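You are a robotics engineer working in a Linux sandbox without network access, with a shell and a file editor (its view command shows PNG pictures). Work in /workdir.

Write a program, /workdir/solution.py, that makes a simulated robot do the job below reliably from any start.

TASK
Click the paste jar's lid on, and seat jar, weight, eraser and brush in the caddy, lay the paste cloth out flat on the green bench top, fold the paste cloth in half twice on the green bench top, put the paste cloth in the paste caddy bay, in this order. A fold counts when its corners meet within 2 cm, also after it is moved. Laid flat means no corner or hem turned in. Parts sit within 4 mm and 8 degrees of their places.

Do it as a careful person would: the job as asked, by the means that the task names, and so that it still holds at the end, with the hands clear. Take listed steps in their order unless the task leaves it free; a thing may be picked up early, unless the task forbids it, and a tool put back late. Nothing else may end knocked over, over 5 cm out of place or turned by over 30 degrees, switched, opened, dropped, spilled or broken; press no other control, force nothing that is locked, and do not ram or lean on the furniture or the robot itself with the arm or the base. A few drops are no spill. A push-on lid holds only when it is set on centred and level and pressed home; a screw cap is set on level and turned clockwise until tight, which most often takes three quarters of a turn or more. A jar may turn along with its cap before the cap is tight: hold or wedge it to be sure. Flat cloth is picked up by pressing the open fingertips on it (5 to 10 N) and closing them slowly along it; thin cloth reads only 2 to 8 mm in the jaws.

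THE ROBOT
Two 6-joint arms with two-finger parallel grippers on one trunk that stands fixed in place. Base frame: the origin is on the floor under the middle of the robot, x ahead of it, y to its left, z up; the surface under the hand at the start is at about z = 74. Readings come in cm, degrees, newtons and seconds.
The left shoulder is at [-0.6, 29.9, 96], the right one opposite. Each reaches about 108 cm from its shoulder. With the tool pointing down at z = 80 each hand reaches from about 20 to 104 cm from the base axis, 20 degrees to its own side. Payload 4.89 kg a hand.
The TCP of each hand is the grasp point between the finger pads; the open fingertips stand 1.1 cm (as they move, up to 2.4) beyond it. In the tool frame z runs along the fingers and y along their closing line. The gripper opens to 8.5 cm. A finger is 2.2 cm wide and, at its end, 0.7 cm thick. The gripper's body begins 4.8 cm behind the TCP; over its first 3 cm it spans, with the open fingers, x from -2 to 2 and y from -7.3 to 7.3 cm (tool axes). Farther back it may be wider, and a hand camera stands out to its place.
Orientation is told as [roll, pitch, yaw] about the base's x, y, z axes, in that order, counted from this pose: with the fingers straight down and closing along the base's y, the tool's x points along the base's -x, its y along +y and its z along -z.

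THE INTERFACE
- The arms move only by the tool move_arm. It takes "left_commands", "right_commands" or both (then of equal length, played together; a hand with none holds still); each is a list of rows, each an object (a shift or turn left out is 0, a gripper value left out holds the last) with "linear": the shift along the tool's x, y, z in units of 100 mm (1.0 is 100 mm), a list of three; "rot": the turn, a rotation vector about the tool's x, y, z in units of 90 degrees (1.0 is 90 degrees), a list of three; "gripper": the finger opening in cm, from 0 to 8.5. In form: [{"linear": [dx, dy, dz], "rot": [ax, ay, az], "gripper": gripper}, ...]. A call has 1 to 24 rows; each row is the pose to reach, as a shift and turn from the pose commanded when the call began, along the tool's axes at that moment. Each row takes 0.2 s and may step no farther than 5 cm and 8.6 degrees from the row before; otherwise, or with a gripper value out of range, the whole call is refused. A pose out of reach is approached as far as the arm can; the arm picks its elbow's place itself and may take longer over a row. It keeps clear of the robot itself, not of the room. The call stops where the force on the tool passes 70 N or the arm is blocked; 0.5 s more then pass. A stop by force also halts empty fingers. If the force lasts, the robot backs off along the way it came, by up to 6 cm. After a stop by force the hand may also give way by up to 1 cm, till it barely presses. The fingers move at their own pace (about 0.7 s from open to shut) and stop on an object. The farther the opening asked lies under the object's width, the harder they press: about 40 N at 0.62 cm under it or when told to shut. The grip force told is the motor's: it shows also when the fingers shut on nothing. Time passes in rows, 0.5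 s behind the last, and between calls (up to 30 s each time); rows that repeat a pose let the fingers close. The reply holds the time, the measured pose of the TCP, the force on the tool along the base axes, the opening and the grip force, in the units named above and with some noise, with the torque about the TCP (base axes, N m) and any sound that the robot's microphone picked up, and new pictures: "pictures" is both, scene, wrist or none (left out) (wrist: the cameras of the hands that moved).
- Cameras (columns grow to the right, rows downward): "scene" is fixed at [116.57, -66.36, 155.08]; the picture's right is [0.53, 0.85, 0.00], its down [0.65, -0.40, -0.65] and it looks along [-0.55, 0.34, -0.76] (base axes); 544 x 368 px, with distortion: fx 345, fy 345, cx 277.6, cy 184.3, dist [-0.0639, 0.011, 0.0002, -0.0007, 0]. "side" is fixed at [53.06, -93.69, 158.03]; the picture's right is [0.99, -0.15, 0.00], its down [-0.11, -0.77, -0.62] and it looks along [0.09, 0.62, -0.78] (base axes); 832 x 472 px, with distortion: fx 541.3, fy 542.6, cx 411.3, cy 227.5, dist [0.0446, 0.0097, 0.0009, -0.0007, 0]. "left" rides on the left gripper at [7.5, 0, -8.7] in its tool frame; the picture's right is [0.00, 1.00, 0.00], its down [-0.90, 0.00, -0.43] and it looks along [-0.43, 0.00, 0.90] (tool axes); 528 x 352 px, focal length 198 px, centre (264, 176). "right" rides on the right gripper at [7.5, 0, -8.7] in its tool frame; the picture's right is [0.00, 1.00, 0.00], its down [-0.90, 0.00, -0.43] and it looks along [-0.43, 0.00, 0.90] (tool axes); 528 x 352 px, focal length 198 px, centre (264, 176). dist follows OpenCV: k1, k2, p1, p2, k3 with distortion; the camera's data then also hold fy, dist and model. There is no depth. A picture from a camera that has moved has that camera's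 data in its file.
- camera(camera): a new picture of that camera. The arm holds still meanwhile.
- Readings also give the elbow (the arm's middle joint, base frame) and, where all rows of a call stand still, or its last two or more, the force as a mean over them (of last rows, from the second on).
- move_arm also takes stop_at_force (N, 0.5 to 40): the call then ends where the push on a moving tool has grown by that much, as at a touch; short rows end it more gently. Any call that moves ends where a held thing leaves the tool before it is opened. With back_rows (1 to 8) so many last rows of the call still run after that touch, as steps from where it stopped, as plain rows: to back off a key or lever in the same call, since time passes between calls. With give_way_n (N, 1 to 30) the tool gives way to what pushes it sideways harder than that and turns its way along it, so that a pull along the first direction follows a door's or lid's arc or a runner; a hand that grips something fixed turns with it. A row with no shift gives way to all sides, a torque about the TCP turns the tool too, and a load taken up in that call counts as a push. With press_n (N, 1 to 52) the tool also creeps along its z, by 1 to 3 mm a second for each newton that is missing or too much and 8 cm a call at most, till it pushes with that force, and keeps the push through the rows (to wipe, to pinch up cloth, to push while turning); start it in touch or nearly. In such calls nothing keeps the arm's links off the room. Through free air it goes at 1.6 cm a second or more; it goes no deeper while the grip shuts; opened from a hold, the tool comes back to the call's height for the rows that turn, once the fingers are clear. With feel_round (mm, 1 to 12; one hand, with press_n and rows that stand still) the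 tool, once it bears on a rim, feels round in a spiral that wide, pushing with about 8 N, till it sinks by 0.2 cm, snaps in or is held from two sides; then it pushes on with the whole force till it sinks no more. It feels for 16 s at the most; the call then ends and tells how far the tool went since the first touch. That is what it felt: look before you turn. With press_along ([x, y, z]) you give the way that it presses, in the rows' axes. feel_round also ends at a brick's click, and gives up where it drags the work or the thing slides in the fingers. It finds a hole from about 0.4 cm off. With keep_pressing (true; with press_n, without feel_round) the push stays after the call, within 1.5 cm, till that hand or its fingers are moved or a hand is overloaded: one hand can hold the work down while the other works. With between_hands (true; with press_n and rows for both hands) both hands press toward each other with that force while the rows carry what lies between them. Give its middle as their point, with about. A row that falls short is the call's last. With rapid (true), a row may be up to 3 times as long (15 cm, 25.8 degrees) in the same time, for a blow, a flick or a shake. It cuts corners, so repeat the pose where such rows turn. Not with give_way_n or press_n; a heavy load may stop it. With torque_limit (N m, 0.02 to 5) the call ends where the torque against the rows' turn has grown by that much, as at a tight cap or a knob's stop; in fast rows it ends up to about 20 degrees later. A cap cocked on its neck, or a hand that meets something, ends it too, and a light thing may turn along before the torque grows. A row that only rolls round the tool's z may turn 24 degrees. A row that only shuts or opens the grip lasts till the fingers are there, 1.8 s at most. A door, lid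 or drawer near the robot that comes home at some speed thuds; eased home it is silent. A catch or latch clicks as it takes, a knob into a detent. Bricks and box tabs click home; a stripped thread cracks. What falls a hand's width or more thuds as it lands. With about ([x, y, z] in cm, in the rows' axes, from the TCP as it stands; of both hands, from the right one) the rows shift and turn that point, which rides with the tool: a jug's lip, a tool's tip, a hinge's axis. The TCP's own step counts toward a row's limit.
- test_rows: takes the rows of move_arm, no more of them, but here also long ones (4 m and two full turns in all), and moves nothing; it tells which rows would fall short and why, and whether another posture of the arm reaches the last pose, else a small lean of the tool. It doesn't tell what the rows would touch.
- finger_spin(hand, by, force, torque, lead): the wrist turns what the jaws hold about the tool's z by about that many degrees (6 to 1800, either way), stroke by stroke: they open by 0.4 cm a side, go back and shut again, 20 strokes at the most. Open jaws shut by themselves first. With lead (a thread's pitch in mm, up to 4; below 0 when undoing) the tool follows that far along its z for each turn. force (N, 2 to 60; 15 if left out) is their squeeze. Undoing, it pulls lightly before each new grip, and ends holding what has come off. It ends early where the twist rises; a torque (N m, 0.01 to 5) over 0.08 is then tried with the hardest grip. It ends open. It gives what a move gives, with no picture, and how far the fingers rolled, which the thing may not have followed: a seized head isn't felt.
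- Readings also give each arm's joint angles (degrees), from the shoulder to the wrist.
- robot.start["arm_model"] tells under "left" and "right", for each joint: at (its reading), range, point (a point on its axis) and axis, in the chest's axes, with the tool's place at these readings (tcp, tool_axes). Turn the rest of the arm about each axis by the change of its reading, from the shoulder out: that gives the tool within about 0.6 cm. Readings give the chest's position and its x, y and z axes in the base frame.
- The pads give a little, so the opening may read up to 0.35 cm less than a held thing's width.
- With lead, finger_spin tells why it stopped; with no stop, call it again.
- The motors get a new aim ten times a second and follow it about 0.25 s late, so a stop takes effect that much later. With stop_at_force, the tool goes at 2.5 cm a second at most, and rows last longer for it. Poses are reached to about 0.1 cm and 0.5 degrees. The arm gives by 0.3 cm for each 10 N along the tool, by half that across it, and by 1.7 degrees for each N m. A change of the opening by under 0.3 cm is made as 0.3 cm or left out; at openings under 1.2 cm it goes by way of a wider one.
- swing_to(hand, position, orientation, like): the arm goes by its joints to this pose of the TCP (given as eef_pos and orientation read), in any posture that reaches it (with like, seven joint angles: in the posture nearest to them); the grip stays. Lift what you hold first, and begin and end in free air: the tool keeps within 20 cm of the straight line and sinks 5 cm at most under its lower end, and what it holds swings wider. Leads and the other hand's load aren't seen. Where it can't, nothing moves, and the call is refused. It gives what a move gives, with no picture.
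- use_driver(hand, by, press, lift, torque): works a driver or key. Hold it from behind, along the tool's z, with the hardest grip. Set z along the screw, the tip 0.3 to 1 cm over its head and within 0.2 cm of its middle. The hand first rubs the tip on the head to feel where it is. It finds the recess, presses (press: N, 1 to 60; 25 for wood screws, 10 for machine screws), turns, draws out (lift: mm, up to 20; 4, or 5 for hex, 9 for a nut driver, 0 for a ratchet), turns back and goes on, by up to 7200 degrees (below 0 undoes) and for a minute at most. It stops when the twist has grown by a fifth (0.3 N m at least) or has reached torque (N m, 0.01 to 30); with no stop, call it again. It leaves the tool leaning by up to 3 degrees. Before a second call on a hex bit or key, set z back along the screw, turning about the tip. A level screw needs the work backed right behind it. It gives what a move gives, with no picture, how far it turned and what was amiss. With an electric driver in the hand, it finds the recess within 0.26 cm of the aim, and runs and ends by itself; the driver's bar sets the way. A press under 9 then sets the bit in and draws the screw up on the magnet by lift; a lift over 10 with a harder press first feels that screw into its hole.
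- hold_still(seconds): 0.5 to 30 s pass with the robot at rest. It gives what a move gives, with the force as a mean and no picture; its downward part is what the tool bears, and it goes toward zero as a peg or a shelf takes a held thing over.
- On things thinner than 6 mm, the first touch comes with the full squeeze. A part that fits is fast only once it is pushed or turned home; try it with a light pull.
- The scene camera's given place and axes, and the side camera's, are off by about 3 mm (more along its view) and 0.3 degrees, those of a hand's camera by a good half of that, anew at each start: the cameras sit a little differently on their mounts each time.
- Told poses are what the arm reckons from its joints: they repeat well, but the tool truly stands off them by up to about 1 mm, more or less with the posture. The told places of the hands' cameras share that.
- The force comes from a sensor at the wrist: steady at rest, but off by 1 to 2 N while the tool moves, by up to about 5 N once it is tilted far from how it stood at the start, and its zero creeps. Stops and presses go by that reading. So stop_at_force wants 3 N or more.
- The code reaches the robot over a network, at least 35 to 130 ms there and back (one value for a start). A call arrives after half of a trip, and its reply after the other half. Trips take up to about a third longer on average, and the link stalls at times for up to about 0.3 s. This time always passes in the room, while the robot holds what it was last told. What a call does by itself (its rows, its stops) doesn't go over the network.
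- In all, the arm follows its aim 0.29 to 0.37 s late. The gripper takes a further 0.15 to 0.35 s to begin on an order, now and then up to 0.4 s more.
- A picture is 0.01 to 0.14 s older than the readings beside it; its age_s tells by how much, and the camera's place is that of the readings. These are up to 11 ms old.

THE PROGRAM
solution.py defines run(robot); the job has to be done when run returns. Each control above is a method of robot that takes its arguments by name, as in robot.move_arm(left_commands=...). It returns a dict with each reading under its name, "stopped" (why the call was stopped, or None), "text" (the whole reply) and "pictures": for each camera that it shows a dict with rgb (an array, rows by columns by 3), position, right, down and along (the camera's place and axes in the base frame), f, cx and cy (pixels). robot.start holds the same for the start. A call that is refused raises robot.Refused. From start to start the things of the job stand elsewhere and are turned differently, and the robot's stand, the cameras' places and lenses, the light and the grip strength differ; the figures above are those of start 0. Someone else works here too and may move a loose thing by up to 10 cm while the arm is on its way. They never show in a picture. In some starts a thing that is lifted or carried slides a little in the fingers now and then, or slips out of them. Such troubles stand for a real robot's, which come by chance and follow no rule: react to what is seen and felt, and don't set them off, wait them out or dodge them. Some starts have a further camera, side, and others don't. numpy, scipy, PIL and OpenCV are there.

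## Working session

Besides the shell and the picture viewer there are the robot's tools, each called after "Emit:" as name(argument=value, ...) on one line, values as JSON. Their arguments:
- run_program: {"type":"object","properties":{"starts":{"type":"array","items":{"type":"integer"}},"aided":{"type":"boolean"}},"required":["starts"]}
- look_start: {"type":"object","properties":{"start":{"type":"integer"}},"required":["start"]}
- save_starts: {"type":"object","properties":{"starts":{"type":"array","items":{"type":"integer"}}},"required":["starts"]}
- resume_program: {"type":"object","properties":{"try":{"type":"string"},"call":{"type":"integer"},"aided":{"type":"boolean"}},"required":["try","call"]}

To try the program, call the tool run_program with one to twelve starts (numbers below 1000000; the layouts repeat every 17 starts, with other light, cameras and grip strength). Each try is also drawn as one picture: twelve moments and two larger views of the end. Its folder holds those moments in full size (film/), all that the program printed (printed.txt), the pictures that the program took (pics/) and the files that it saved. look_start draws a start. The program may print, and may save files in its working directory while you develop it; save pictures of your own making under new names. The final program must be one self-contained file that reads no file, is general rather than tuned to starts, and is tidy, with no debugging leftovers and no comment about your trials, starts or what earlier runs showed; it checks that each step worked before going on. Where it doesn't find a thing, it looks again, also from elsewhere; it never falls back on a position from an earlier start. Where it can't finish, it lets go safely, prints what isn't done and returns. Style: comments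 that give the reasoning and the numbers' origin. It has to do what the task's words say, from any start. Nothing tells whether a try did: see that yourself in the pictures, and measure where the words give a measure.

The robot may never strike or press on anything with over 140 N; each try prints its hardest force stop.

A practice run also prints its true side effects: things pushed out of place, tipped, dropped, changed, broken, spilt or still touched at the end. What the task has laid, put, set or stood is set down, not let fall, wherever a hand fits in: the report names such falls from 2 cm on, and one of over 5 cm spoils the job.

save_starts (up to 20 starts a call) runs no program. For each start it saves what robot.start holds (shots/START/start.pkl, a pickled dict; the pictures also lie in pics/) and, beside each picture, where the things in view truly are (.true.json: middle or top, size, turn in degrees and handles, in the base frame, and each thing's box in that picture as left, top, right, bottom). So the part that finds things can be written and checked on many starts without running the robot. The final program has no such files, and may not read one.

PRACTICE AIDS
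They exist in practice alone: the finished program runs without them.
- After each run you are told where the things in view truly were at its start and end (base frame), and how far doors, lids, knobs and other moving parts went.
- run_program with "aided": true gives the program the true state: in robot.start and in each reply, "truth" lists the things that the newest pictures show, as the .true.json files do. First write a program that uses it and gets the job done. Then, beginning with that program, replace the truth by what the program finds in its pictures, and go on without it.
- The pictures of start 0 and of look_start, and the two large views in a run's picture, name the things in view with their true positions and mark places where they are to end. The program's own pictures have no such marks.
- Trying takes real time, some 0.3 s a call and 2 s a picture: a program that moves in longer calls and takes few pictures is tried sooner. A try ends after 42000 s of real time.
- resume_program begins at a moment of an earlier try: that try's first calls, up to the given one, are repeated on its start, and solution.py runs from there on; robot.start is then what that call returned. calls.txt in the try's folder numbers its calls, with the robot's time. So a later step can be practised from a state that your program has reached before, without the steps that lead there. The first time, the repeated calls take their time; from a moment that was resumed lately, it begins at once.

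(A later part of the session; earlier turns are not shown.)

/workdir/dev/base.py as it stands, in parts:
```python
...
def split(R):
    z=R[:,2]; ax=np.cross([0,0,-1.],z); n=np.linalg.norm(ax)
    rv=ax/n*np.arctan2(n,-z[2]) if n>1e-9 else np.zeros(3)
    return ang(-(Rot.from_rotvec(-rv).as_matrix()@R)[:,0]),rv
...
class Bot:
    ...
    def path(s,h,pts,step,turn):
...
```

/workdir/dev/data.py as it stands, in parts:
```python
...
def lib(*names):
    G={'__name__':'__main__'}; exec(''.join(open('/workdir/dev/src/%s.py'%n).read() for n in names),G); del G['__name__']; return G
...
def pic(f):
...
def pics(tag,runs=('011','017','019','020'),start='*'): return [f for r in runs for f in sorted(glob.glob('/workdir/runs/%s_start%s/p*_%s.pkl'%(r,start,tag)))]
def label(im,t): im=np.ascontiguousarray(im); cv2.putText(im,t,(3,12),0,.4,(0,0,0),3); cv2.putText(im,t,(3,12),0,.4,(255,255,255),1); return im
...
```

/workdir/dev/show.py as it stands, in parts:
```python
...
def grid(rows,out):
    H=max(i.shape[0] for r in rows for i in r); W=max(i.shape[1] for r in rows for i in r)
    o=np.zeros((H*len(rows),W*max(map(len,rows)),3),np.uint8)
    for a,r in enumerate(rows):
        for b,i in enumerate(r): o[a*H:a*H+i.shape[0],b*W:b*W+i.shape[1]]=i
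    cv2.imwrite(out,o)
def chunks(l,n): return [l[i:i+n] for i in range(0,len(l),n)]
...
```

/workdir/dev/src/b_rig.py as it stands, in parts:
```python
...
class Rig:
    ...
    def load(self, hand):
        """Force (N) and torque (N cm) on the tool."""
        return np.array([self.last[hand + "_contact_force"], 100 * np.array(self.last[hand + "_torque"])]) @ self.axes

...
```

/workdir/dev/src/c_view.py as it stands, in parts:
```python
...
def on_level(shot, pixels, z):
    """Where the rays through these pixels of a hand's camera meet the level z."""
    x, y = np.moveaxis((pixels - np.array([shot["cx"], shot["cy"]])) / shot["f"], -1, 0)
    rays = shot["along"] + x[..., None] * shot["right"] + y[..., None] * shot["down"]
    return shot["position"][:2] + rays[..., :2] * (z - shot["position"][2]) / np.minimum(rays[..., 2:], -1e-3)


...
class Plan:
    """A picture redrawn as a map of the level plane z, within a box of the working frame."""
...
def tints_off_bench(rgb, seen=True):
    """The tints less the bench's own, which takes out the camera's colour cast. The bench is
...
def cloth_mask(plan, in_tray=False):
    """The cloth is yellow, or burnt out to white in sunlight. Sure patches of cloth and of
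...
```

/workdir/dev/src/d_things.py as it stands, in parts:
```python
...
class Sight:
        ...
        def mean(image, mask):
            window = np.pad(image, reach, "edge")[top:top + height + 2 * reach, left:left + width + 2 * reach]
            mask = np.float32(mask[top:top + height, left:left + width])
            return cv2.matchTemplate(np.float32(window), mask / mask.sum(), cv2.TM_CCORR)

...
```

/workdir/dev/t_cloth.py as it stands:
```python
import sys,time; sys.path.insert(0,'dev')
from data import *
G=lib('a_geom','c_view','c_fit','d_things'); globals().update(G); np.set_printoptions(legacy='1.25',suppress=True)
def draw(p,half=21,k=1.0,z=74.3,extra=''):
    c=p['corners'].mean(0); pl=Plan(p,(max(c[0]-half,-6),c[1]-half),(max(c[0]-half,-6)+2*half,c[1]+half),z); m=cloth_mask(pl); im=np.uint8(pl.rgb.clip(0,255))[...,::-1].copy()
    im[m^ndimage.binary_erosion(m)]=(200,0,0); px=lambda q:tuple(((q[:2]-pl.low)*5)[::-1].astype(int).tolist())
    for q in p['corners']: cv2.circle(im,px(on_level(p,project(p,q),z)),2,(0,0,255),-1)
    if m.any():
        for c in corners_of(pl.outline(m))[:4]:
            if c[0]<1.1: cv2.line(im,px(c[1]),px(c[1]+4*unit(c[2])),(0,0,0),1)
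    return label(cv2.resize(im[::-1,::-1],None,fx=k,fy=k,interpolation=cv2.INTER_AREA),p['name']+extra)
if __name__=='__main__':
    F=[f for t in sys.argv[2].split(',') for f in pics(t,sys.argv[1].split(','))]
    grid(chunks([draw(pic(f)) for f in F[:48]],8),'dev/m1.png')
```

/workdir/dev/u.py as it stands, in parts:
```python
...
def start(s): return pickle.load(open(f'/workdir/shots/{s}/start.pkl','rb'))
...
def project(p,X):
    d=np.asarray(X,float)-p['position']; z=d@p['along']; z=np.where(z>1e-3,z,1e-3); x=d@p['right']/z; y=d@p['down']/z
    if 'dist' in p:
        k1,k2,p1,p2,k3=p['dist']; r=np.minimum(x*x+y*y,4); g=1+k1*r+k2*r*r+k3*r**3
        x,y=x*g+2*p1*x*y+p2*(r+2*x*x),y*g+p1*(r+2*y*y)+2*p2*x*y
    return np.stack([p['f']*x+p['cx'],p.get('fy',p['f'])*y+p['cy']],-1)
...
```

```bash
cd /workdir; cat > dev/t_seq.py <<'E'
import sys; sys.path.insert(0,'dev')
from t_cloth import *
F=[f for a in sys.argv[3:] for s,lo,hi in [a.split(':')] for f in sorted(sum([pics(t,[sys.argv[1]],s) for t in sys.argv[2].split(',')],[]))[int(lo):int(hi)]]
grid(chunks([draw(pic(f),18,float(os.environ.get('K',1.1))) for f in F],8),'dev/m1.png')
E
python3 dev/t_seq.py 022 laid 208:4:12 213:5:13 211:6:14 205:3:7 214:3:7; grep "^LAID" runs/022_start208/log.txt | sed -n 5,8p | cut -c1-200;  grep "^LAID" runs/022_start213/log.txt | sed -n 6,9p | cut -c1-200; grep "^LAID" runs/022_start205/log.txt | sed -n 4,7p | cut -c1-200; grep -h "^far" runs/022_start*/log.txt | sort | uniq -c
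```

```text
LAID area 0.86 lack 2.4 sides [25.8, 2.2, 2.2, 21.0, 20.8] | [[20.0 -22.9 0.1] [20.6 -47.8 0.1] [-1.0 -48.1 -4.6] [-1.4 -22.9 -4.7]] 0.84 0.7
LAID area 0.99 lack 1.0 sides [24.8, 3.1, 2.9, 23.6, 23.2] | [[22.2 -23.2 0.1] [22.4 -48.5 0.1] [-2.1 -48.1 -1.7] [-1.8 -23.0 -2.2]] 0.96 0.5
LAID area 1.05 lack 0.4 sides [25.6, 2.2, 2.4, 25.2, 24.6] | [[24.7 -22.5 0.1] [26.0 -47.7 0.1] [0.8 -48.3 0.4] [-0.0 -23.1 0.1]] 0.99 0.8
LAID area 1.01 lack 1.7 sides [25.6, 2.0, 2.4, 24.8, 23.0] | [[24.8 -22.5 0.1] [26.9 -47.5 0.1] [1.8 -48.1 0.4] [2.0 -22.9 0.1]] 0.93 1.7
LAID area 0.85 lack 2.4 sides [25.8, 2.6, 2.2, 21.0, 20.6] | [[-1.2 -22.0 -4.6] [-0.8 -47.5 -4.7] [20.7 -46.9 0.3] [20.0 -21.5 0.1]] 0.82 0.8
LAID area 0.99 lack 0.6 sides [25.0, 3.7, 3.1, 24.4, 24.2] | [[-2.3 -21.8 -0.8] [-2.2 -47.0 -1.6] [22.8 -47.2 0.3] [22.1 -21.6 0.1]] 0.97 1.0
LAID area 0.99 lack 0.9 sides [25.4, 2.0, 2.4, 23.4, 22.6] | [[0.9 -22.1 0.1] [0.4 -47.5 0.1] [24.0 -48.2 0.3] [25.1 -22.8 0.1]] 0.93 1.7
LAID area 0.95 lack 1.4 sides [25.4, 2.0, 2.2, 22.6, 20.6] | [[2.0 -22.0 0.1] [1.6 -47.0 0.1] [24.0 -48.2 0.3] [26.0 -22.9 0.1]] 0.89 1.6
LAID area 0.87 lack 2.3 sides [25.2, 3.2, 2.6, 21.0, 20.8] | [[19.9 -51.0 0.1] [20.8 -76.1 0.1] [-1.6 -76.5 -4.3] [-1.3 -51.3 -4.7]] 0.85 0.8
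LAID area 1.00 lack 1.2 sides [24.8, 3.2, 3.0, 24.4, 22.8] | [[21.9 -49.3 0.1] [22.7 -74.5 0.1] [-2.0 -75.0 -1.2] [-1.4 -49.8 -2.7]] 0.97 0.8
LAID area 1.07 lack 0.1 sides [25.7, 2.2, 3.1, 25.3, 25.3] | [[24.6 -47.6 0.1] [26.6 -72.7 0.1] [1.5 -74.5 0.2] [-0.4 -49.2 0.1]] 0.99 0.8
LAID area 1.05 lack 0.4 sides [25.8, 2.2, 3.1, 25.8, 24.6] | [[26.3 -48.4 0.1] [27.8 -73.5 0.1] [2.4 -74.5 0.2] [1.8 -49.1 0.1]] 0.98 1.1
      1 far 20.5
      1 far 21.0
      5 far 22.5
      7 far 23.5
      9 far 24.5
      6 far 25.0
```

View /workdir/dev/m1.png

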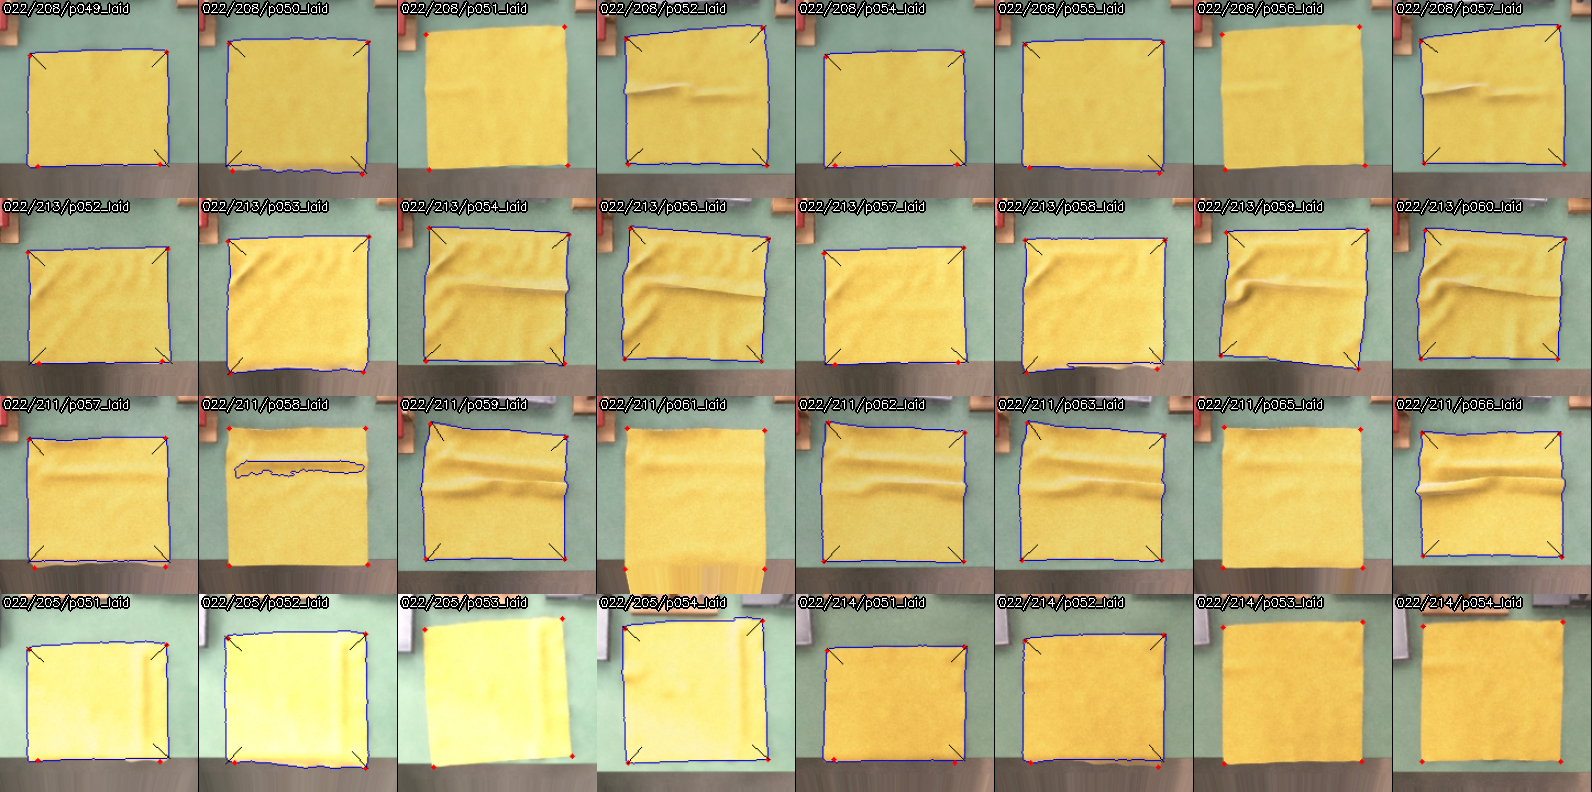

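```bash
cd /workdir; grep -B3 -A3 -m1 "could not get" runs/022_start211/log.txt | cut -c1-330; grep -m3 "aims\|^frame\|^station" runs/022_start211/log.txt | cut -c1-300; grep -h -m1 "^bite" runs/022_start*/log.txt | cut -c1-120; grep -h "^frame" runs/022_start*/log.txt; grep -B2 -m1 "steps farther" runs/022_start210/log.txt runs/022_start220/log.txt | cut -c1-330; grep -B1 -A6 -m1 "^out" runs/022_start215/log.txt | cut -c1-200
```

```text
  aims {'right': -5, 'left': -15} right hand would fall short: row 6, 7 (row 6: the arm would meet the robot's body; short by 4.9 cm and 0.0 degrees; another posture of the arm reaches the last pose)
  NOTE 298.8 right hand out of reach, approached as far as the arm can: row 1 (row 1: the arm would meet the robot's body; short by 0.9 cm and 0.0 degrees)
  OFF right [-3.6  0.7  0. ] 298.8 [-5. -1. -3.]
TROUBLE the right hand could not get where it was needed
LAID area 0.95 lack 3.9 sides [25.8, 2.0, 2.8, 23.0, 18.6] | [[21.2 -48.5 0.1] [-1.6 -47.9 -0.1] [-1.2 -22.3 0.2] [16.2 -26.9 1.3]] 0.88 3.2
LAID area 0.92 lack 3.5 sides [25.6, 2.7, 2.0, 21.6, 17.8] | [[23.4 -48.9 0.1] [2.2 -48.5 0.1] [1.7 -23.0 0.2] [19.0 -27.0 1.9]] 0.86 3.2
out True [[-1.8, -22.9], [-1.5, -48.5]] | [[23.2 -47.5 0.1] [-1.4 -48.4 -0.0] [-1.7 -22.8 0.2] [16.0 -26.6 1.3]] 0.91 3.1
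frame [-0.15 -0.31] -0.16 [-84. -16.] [-24. -76.]
station -35.5
  aims {'right': 0, 'left': 0.0} right hand would fall short: row 6, 7 (row 6: the arm would meet the robot's body; short by 6.9 cm and 0.0 degrees; another posture of the arm reaches the last pose)
bite [('r', -45, [3.0, -0.0, 4.0], 0.15), ('l', -22.5, [-3.0, 2.0, 3.0], 0.15)]
bite [('r', -15, [2.0, -3.0, 2.0], 0.16), ('l', -25, [-1.0, 1.0, -1.0], 0.16)]
bite [('r', -20, [-3.0, -2.0, 0.0], 0.15), ('l', -10.0, [-1.0, 1.0, -1.0], 0.15)]
bite [('r', -45, [0.0, -1.0, 4.0], 0.16), ('l', -22.5, [0.0, 2.0, 0.0], 0.16)]
bite [('r', -20, [-0.0, -0.0, -0.0], 0.15), ('l', -10.0, [3.0, 1.0, 0.0], 0.15)]
bite [('r', -15, [-5.0, -1.0, 0.0], 0.16), ('l', -7.5, [0.0, -1.0, -1.0], 0.16)]
bite [('r', -30, [0.0, -3.0, 6.0], 0.17), ('l', -15.0, [-1.0, 1.0, 3.0], 0.17)]
bite [('r', 0, [1.0, 1.0, 3.0], 0.15), ('l', 0.0, [0.0, 2.0, -0.0], 0.15)]
bite [('r', -35, [-0.0, -0.0, 1.0], 0.15), ('l', -35, [0.0, 1.0, 4.0], 0.22)]
bite [('r', -40, [1.0, -3.0, 3.0], 0.15), ('l', -20.0, [0.0, -3.0, 1.0], 0.15)]
bite [('r', -20, [-1.0, 3.0, 8.0], 0.2), ('l', -10.0, [0.0, -1.0, -2.0], 0.24)]
frame [-0.06  0.28] -0.01 [-84.  -1.] [-24. -60.]
frame [ 0.02 -0.49] -0.03 [-52.   1.] [-52. -83.]
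frame [-0.   -0.29] 0.02 [-83. -12.] [-24. -71.]
frame [-0.09 -0.04] -0.1 [-83.  -1.] [-24. -60.]
frame [0.02 0.24] 0.1 [-84. -11.] [-24. -70.]
frame [-0.15 -0.31] -0.16 [-84. -16.] [-24. -76.]
frame [-0.02  0.58] 0.21 [-84.  -6.] [-24. -65.]
frame [-0.07  0.19] 0.01 [-52.  -8.] [-52. -92.]
frame [0.1  0.42] 0.02 [-57.  -3.] [-57. -87.]
frame [0.04 0.32] 0.21 [-84.  -1.] [-24. -60.]
frame [-0.2  -0.23] -0.3 [-83.  -1.] [-24. -60.]
frame [-0.04 -0.  ] -0.06 [-83. -11.] [-24. -71.]
runs/022_start210/log.txt-TROUBLE the cloth does not lie folded in the bay
runs/022_start210/log.txt-LAID area 0.29 lack 9.1 sides [11.8, 4.3, 13.0, 13.3, 13.0] | [[27.1 3.5 2.2] [26.1 4.8 1.6] [26.0 4.5 1.0] [27.0 3.7 2.3]] 0.27 3.5
runs/022_start210/log.txt:TROUBLE a move was refused (row 14 steps farther than a row can; nothing moved)
--
runs/022_start220/log.txt-  hang | [[-7.1 -36.6 33.9] [-13.7 -33.8 19.7] [-13.4 -43.7 22.2] [-10.7 -33.2 33.1]] 0.17 36.8
runs/022_start220/log.txt-LAID area 0.54 lack 7.9 sides [5.8, 9.8, 6.4, 21.3, 21.7] | [[21.7 -37.3 0.8] [4.6 -40.9 0.1] [-3.5 -33.4 -2.1] [18.2 -34.5 0.1]] 0.49 3.1
runs/022_start220/log.txt:TROUBLE a move was refused (row 19 steps farther than a row can; nothing moved)
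LAID area 0.91 lack 5.6 sides [24.2, 12.2, 3.1, 3.2, 22.5] | [[2.3 -48.0 0.1] [2.3 -71.9 0.1] [21.0 -70.8 2.3] [20.9 -47.8 0.6]] 0.83 2.4
out True [[-4.4, -65.8], [-4.6, -79.6]] | [[-1.5 -47.7 -0.5] [-1.2 -72.6 -0.1] [17.5 -70.5 2.3] [16.8 -47.6 0.6]] 0.85 2.4
out False [[-0.7, -44.2], [0.1, -50.5]] | [[-0.1 -44.1 0.1] [11.8 -62.6 0.1] [12.9 -66.1 1.3] [18.2 -45.6 0.7]] 0.56 4.2
out False [[-0.7, -59.2], [1.3, -64.2]] | [[-0.2 -58.7 0.1] [15.1 -74.9 0.1] [17.8 -77.8 1.2] [17.9 -56.4 0.6]] 0.57 3.7
out False [[-0.8, -60.2], [1.7, -66.8]] | [[-0.3 -59.5 0.1] [15.6 -75.7 0.1] [18.1 -78.5 1.2] [17.6 -57.2 0.6]] 0.57 3.7
out False [[-0.7, -60.1], [1.5, -66.1]] | [[-0.3 -59.3 0.1] [15.5 -75.7 0.1] [18.1 -78.6 1.2] [17.6 -57.1 0.6]] 0.58 3.7
out False [[-1.0, -59.8], [1.7, -66.8]] | [[-0.4 -59.3 0.1] [15.5 -75.8 0.1] [18.1 -78.6 1.2] [17.5 -57.1 0.6]] 0.58 3.7
TROUBLE the cloth does not slide as it should
```

```bash
cd /workdir; python3 - <<'E'
import sys; sys.path.insert(0,'dev')
from data import *
G=lib('a_geom','c_view','c_fit','d_things','e_cloth'); globals().update(G)
ims=[]
def one(f,place,h=0.2):
    p=pic(f); place=np.array(place,float); pl=Plan(p,(max(-6,place[0]-24),place[1]-30),place+[20,30],74+h); m=cloth_mask(pl); im=np.uint8(pl.rgb.clip(0,255))[...,::-1].copy(); im[m^ndimage.binary_erosion(m)]=(200,0,0)
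    for q in p['corners']: cv2.circle(im,tuple(((on_level(p,project(p,q),74+h)-pl.low)*5)[::-1].astype(int).tolist()),2,(0,0,255),-1)
    o=np.zeros((200,300,3),np.uint8); im=im[::-1,::-1][:200,:300]; o[:im.shape[0],:im.shape[1]]=im
    return label(cv2.resize(o,None,fx=1.3,fy=1.3),p['name'])
for f in pics('laid',['022'],'215')[3:6]: ims.append(one(f,(13,-61)))
for f in pics('out',['022'],'215')[:3]: ims.append(one(f,(11.4,-61)))
ims.append(one(pics('out',['022'],'204')[4],(6.6,-23)))
ims.append(one(pics('out',['022'],'218')[-3],(6.6,-23)))
grid(chunks(ims,4),'dev/m1.png')
E
```

```text
(no output)
```

View /workdir/dev/m1.png

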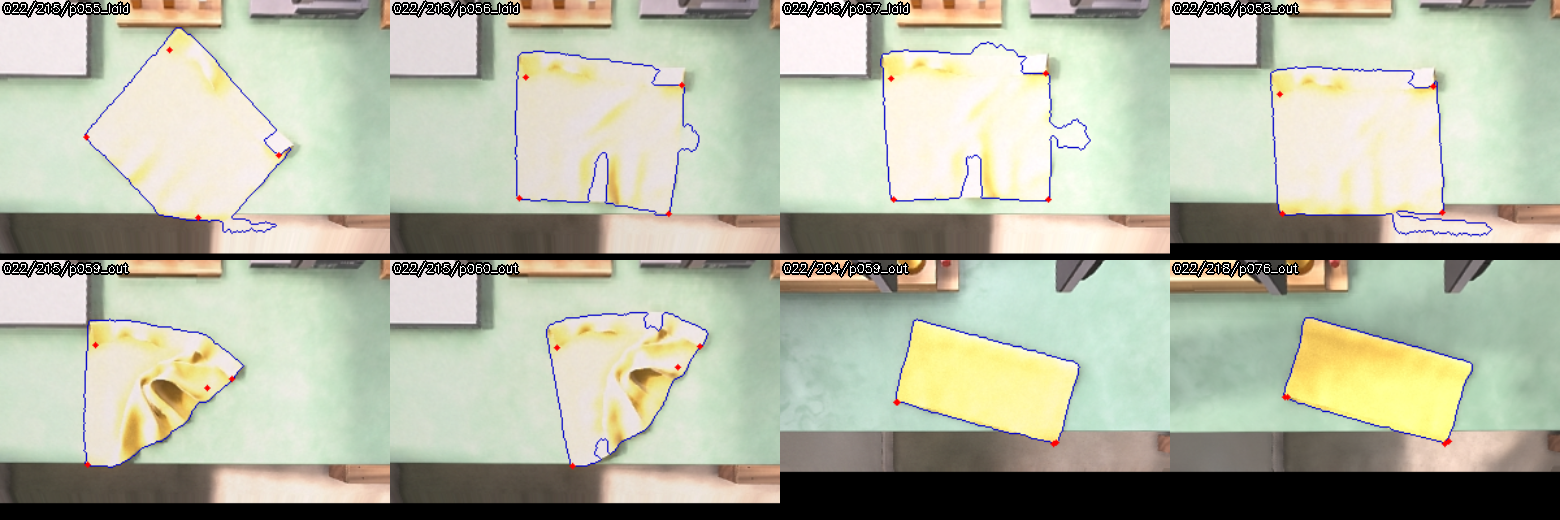

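```bash
cd /workdir; python3 - <<'E'
import sys; sys.path.insert(0,'dev')
from data import *
G=lib('a_geom','c_view','c_fit','d_things','e_cloth'); globals().update(G); np.set_printoptions(legacy='1.25',suppress=True,linewidth=200)
ims=[]
for f in [pics('laid',['022'],'215')[5],pics('out',['022'],'215')[0],pics('laid',['022'],'205')[6]]:
    p=pic(f); pl=Plan(p,(-6,-91),(33,-31),74.2); s=ndimage.gaussian_filter(pl.rgb,(1,1,0)); top=np.percentile(s[pl.seen],99.5,0); print(p['name'],top.round())
    red,blue,light=tints_off_bench(pl.rgb,pl.seen)
    for n,(x,y) in dict(cloth=(10,-56),cloth2=(20,-68),notch=(23,-70),slit=(5,-64),blob=(12,-77),blob2=(27,-60),bench=(10,-85),bench2=(10,-42),floor=(-4.5,-72),floor2=(-4,-60),tray=(27,-38)).items():
        i,j=int((x+6)*5),int((y+91)*5); print('  ',n,s[i-2:i+3,j-2:j+3].mean((0,1)).round(),[round(t[i-2:i+3,j-2:j+3].mean(),2) for t in(red,blue,light)],pl.rgb[i-4:i+5,j-4:j+5].std((0,1)).round(1))
    ims+= [np.uint8(pl.rgb.clip(0,255))[::-1,::-1,::-1]]+[cv2.applyColorMap(np.uint8(((s[...,c]/top[c]-.88)/.13*255).clip(0,255))[::-1,::-1],cv2.COLORMAP_TURBO) for c in range(3)]
grid(chunks([cv2.resize(np.ascontiguousarray(i),None,fx=1.3,fy=1.3) for i in ims],4),'dev/m1.png')
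E
```

```text
022/215/p057_laid [256. 255. 251.]
   cloth [256. 249. 243.] [0.12, 0.1, 0.06] [0.6 1.2 3.6]
   cloth2 [255. 252. 229.] [0.11, 0.03, 0.08] [ 0.9  1.4 14.4]
   notch [256. 253. 255.] [0.1, 0.13, 0.08] [0.4 1.2 1.2]
   slit [256. 247. 176.] [0.13, -0.23, 0.06] [ 0.9  9.3 42.8]
   blob [253. 254. 244.] [0.09, 0.08, 0.09] [1.3 1.1 1.1]
   blob2 [233. 245. 217.] [0.05, 0.0, 0.05] [12.9  9.6 12.5]
   bench [204. 230. 203.] [-0.02, -0.0, -0.01] [4.6 4.9 4.3]
   bench2 [239. 245. 230.] [0.07, 0.06, 0.05] [2.5 1.3 2.1]
   floor [255. 248. 233.] [0.13, 0.06, 0.06] [0.8 3.2 3.2]
   floor2 [104.  90.  79.] [0.23, -0.01, -0.95] [1.6 2.  1.9]
   tray [254. 245. 247.] [0.13, 0.13, 0.05] [1.1 1.1 1.2]
022/215/p058_out [252. 245. 240.]
   cloth [248. 238. 229.] [0.13, 0.08, 0.06] [1.3 1.1 2.3]
   cloth2 [251. 243. 237.] [0.13, 0.09, 0.08] [ 6.6  2.9 11.2]
   notch [228. 239. 215.] [0.05, 0.01, 0.07] [2.7 1.8 3.1]
   slit [250. 240. 220.] [0.13, 0.03, 0.07] [ 1.3  1.1 10.6]
   blob [242. 244. 232.] [0.09, 0.07, 0.09] [1.3 1.3 1.3]
   blob2 [219. 232. 206.] [0.04, 0.0, 0.04] [13.9 10.8 13. ]
   bench [195. 220. 195.] [-0.03, -0.0, -0.02] [3.9 4.3 3.7]
   bench2 [229. 236. 221.] [0.07, 0.05, 0.05] [1.6 1.3 1.5]
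   floor [249. 238. 225.] [0.14, 0.06, 0.06] [1.4 1.9 2.3]
   floor2 [99. 85. 73.] [0.25, -0.03, -0.97] [2.5 2.3 2.2]
   tray [244. 235. 236.] [0.13, 0.13, 0.05] [1.3 1.3 1.4]
022/205/p054_laid [256. 245. 240.]
   cloth [255. 244. 159.] [0.18, -0.29, 0.12] [0.9 1.2 5.7]
   cloth2 [255. 244. 165.] [0.18, -0.25, 0.12] [ 0.9  1.6 10.4]
   notch [253. 231. 123.] [0.23, -0.5, 0.06] [ 1.9  8.9 13.5]
   slit [255. 244. 164.] [0.18, -0.26, 0.12] [0.9 1.2 4.3]
   blob [189. 216. 189.] [0.0, 0.01, -0.0] [1.5 1.7 1.5]
   blob2 [250. 234. 133.] [0.2, -0.43, 0.08] [20.7 16.4  4.9]
   bench [183. 214. 185.] [-0.01, -0.0, -0.01] [1.9 1.9 2. ]
   bench2 [204. 230. 200.] [0.02, 0.0, 0.06] [1.6 2.  2.1]
   floor [132. 120. 112.] [0.23, 0.07, -0.59] [2.  2.2 2.3]
   floor2 [129. 117. 108.] [0.24, 0.05, -0.61] [2.6 1.9 2. ]
   tray [246. 239. 239.] [0.17, 0.14, 0.1] [0.9 1.  0.9]
```

View /workdir/dev/m1.png

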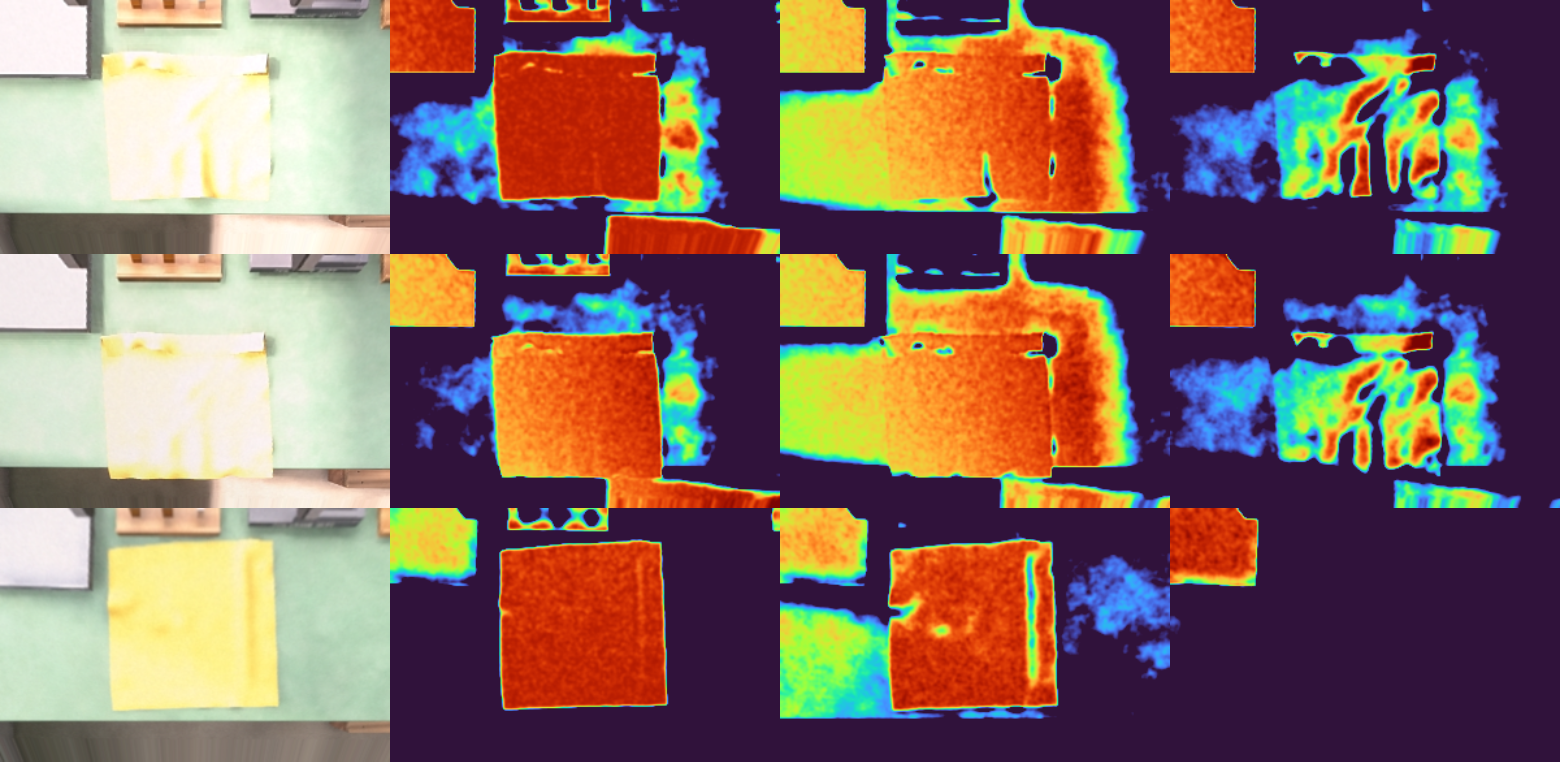

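```bash
cd /workdir; ls shots | wc -l; python3 - <<'E'
import sys; sys.path.insert(0,'dev')
from data import *
F=sorted(glob.glob('runs/022_start215/p*.pkl')); ims=[]
for f in [f for f in F if 'hang' in f][2:4]+[f for f in F if 'out' in f][:1]:
    ims.append(label(cv2.resize(pickle.load(open(f,'rb'))['rgb'][...,::-1],(528,352)),f[-16:]))
grid([ims],'dev/m1.png')
S=sorted(int(d) for d in os.listdir('shots') if d.isdigit()); print(S)
E
```

```text
17
[0, 1, 2, 3, 4, 5, 6, 7, 8, 9, 10, 11, 12, 13, 14, 15, 16]
```

View /workdir/dev/m1.png

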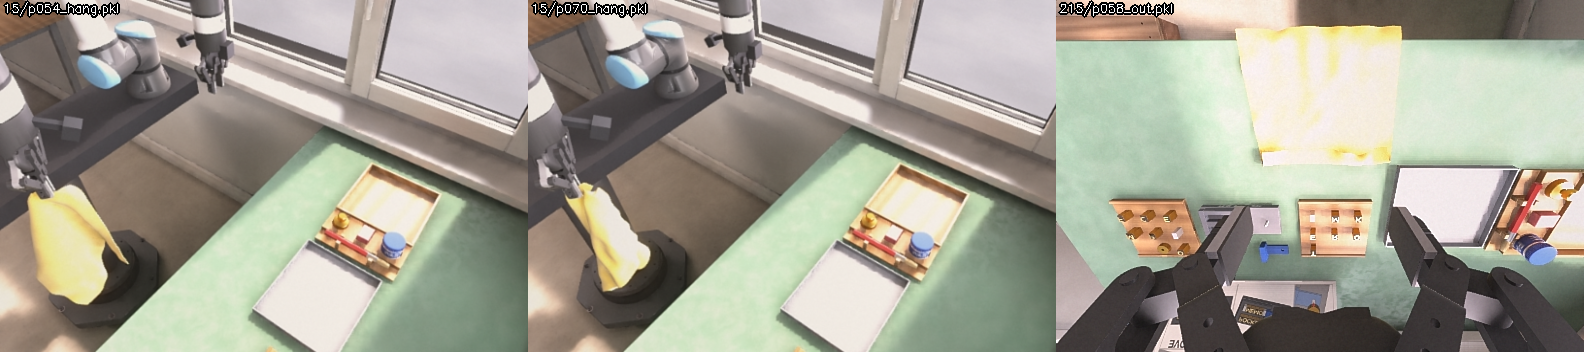

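Emit:
save_starts(starts=[300,301,302,303,304,305,306,307,308,309,310,311,312,313,314,315,316,317,318,319])

```text
shots/300: start.pkl, pics/000_scene.true.json, pics/000_right.true.json, pics/000_left.true.json, pics/000_side.true.json
shots/301: start.pkl, pics/000_scene.true.json, pics/000_right.true.json, pics/000_left.true.json, pics/000_side.true.json
shots/302: start.pkl, pics/000_scene.true.json, pics/000_right.true.json, pics/000_left.true.json, pics/000_side.true.json
shots/303: start.pkl, pics/000_scene.true.json, pics/000_right.true.json, pics/000_left.true.json, pics/000_side.true.json
shots/304: start.pkl, pics/000_scene.true.json, pics/000_right.true.json, pics/000_left.true.json, pics/000_side.true.json
shots/305: start.pkl, pics/000_scene.true.json, pics/000_right.true.json, pics/000_left.true.json, pics/000_side.true.json
shots/306: start.pkl, pics/000_scene.true.json, pics/000_right.true.json, pics/000_left.true.json, pics/000_side.true.json
shots/307: start.pkl, pics/000_scene.true.json, pics/000_right.true.json, pics/000_left.true.json, pics/000_side.true.json
shots/308: start.pkl, pics/000_scene.true.json, pics/000_right.true.json, pics/000_left.true.json, pics/000_side.true.json
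shots/309: start.pkl, pics/000_scene.true.json, pics/000_right.true.json, pics/000_left.true.json, pics/000_side.true.json
shots/310: start.pkl, pics/000_scene.true.json, pics/000_right.true.json, pics/000_left.true.json, pics/000_side.true.json
shots/311: start.pkl, pics/000_scene.true.json, pics/000_right.true.json, pics/000_left.true.json, pics/000_side.true.json
shots/312: start.pkl, pics/000_scene.true.json, pics/000_right.true.json, pics/000_left.true.json, pics/000_side.true.json
shots/313: start.pkl, pics/000_scene.true.json, pics/000_right.true.json, pics/000_left.true.json, pics/000_side.true.json
shots/314: start.pkl, pics/000_scene.true.json, pics/000_right.true.json, pics/000_left.true.json, pics/000_side.true.json
shots/315: start.pkl, pics/000_scene.true.json, pics/000_right.true.json, pics/000_left.true.json, pics/000_side.true.json
shots/316: start.pkl, pics/000_scene.true.json, pics/000_right.true.json, pics/000_left.true.json, pics/000_side.true.json
shots/317: start.pkl, pics/000_scene.true.json, pics/000_right.true.json, pics/000_left.true.json, pics/000_side.true.json
shots/318: start.pkl, pics/000_scene.true.json, pics/000_right.true.json, pics/000_left.true.json, pics/000_side.true.json
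shots/319: start.pkl, pics/000_scene.true.json, pics/000_right.true.json, pics/000_left.true.json, pics/000_side.true.json
```

Emit:
save_starts(starts=[320,321,322,323,324,325,326,327,328,329,330,331,332,333,334,335,336,337,338,215])

```text
shots/320: start.pkl, pics/000_scene.true.json, pics/000_right.true.json, pics/000_left.true.json, pics/000_side.true.json
shots/321: start.pkl, pics/000_scene.true.json, pics/000_right.true.json, pics/000_left.true.json, pics/000_side.true.json
shots/322: start.pkl, pics/000_scene.true.json, pics/000_right.true.json, pics/000_left.true.json, pics/000_side.true.json
shots/323: start.pkl, pics/000_scene.true.json, pics/000_right.true.json, pics/000_left.true.json, pics/000_side.true.json
shots/324: start.pkl, pics/000_scene.true.json, pics/000_right.true.json, pics/000_left.true.json, pics/000_side.true.json
shots/325: start.pkl, pics/000_scene.true.json, pics/000_right.true.json, pics/000_left.true.json, pics/000_side.true.json
shots/326: start.pkl, pics/000_scene.true.json, pics/000_right.true.json, pics/000_left.true.json, pics/000_side.true.json
shots/327: start.pkl, pics/000_scene.true.json, pics/000_right.true.json, pics/000_left.true.json, pics/000_side.true.json
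shots/328: start.pkl, pics/000_scene.true.json, pics/000_right.true.json, pics/000_left.true.json, pics/000_side.true.json
shots/329: start.pkl, pics/000_scene.true.json, pics/000_right.true.json, pics/000_left.true.json, pics/000_side.true.json
shots/330: start.pkl, pics/000_scene.true.json, pics/000_right.true.json, pics/000_left.true.json, pics/000_side.true.json
shots/331: start.pkl, pics/000_scene.true.json, pics/000_right.true.json, pics/000_left.true.json, pics/000_side.true.json
shots/332: start.pkl, pics/000_scene.true.json, pics/000_right.true.json, pics/000_left.true.json, pics/000_side.true.json
shots/333: start.pkl, pics/000_scene.true.json, pics/000_right.true.json, pics/000_left.true.json, pics/000_side.true.json
shots/334: start.pkl, pics/000_scene.true.json, pics/000_right.true.json, pics/000_left.true.json, pics/000_side.true.json
shots/335: start.pkl, pics/000_scene.true.json, pics/000_right.true.json, pics/000_left.true.json, pics/000_side.true.json
shots/336: start.pkl, pics/000_scene.true.json, pics/000_right.true.json, pics/000_left.true.json, pics/000_side.true.json
shots/337: start.pkl, pics/000_scene.true.json, pics/000_right.true.json, pics/000_left.true.json, pics/000_side.true.json
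shots/338: start.pkl, pics/000_scene.true.json, pics/000_right.true.json, pics/000_left.true.json, pics/000_side.true.json
shots/215: start.pkl, pics/000_scene.true.json, pics/000_right.true.json, pics/000_left.true.json, pics/000_side.true.json
```

```bash
cd /workdir; python3 - <<'E'
import sys; sys.path.insert(0,'dev')
from data import *
ims=[]
for s in [215]+list(range(300,339)):
    d=pickle.load(open('shots/%d/start.pkl'%s,'rb')); h='right'
    ims.append(label(cv2.resize(d['pictures'][h]['rgb'][:260,:,::-1],None,fx=.38,fy=.38,interpolation=cv2.INTER_AREA),'%d L%d'%(s,s%17)))
grid(chunks(ims,8),'dev/m1.png')
E
```

```text
(no output)
```

View /workdir/dev/m1.png

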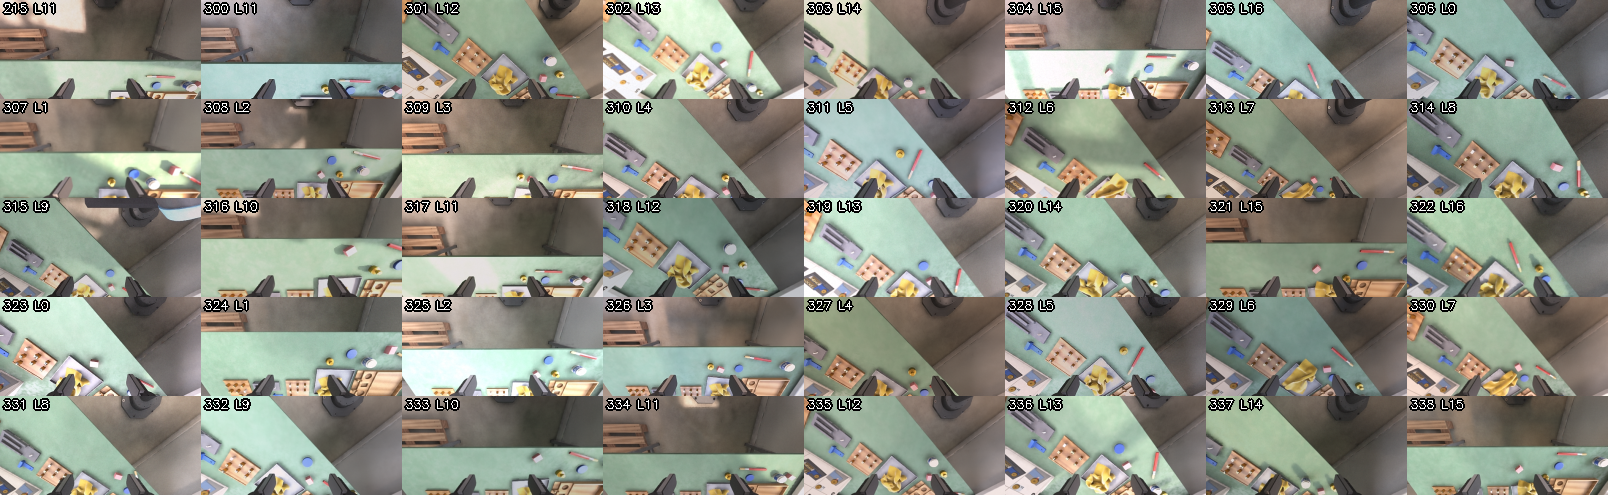

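```bash
cd /workdir; python3 - <<'E'
import sys; sys.path.insert(0,'dev')
from data import *
ims=[]
for s in [304,317,325,309]:
    d=pickle.load(open('shots/%d/start.pkl'%s,'rb'))
    for c in('right','left','scene','side'):
        p=d['pictures'].get(c); ims.append(label(cv2.resize(p['rgb'][...,::-1],(400,266),interpolation=cv2.INTER_AREA),'%d %s %s'%(s,c,np.percentile(p['rgb'].reshape(-1,3),99.5,0))))
grid(chunks(ims,4),'dev/m1.png')
E
```

```text
(no output)
```

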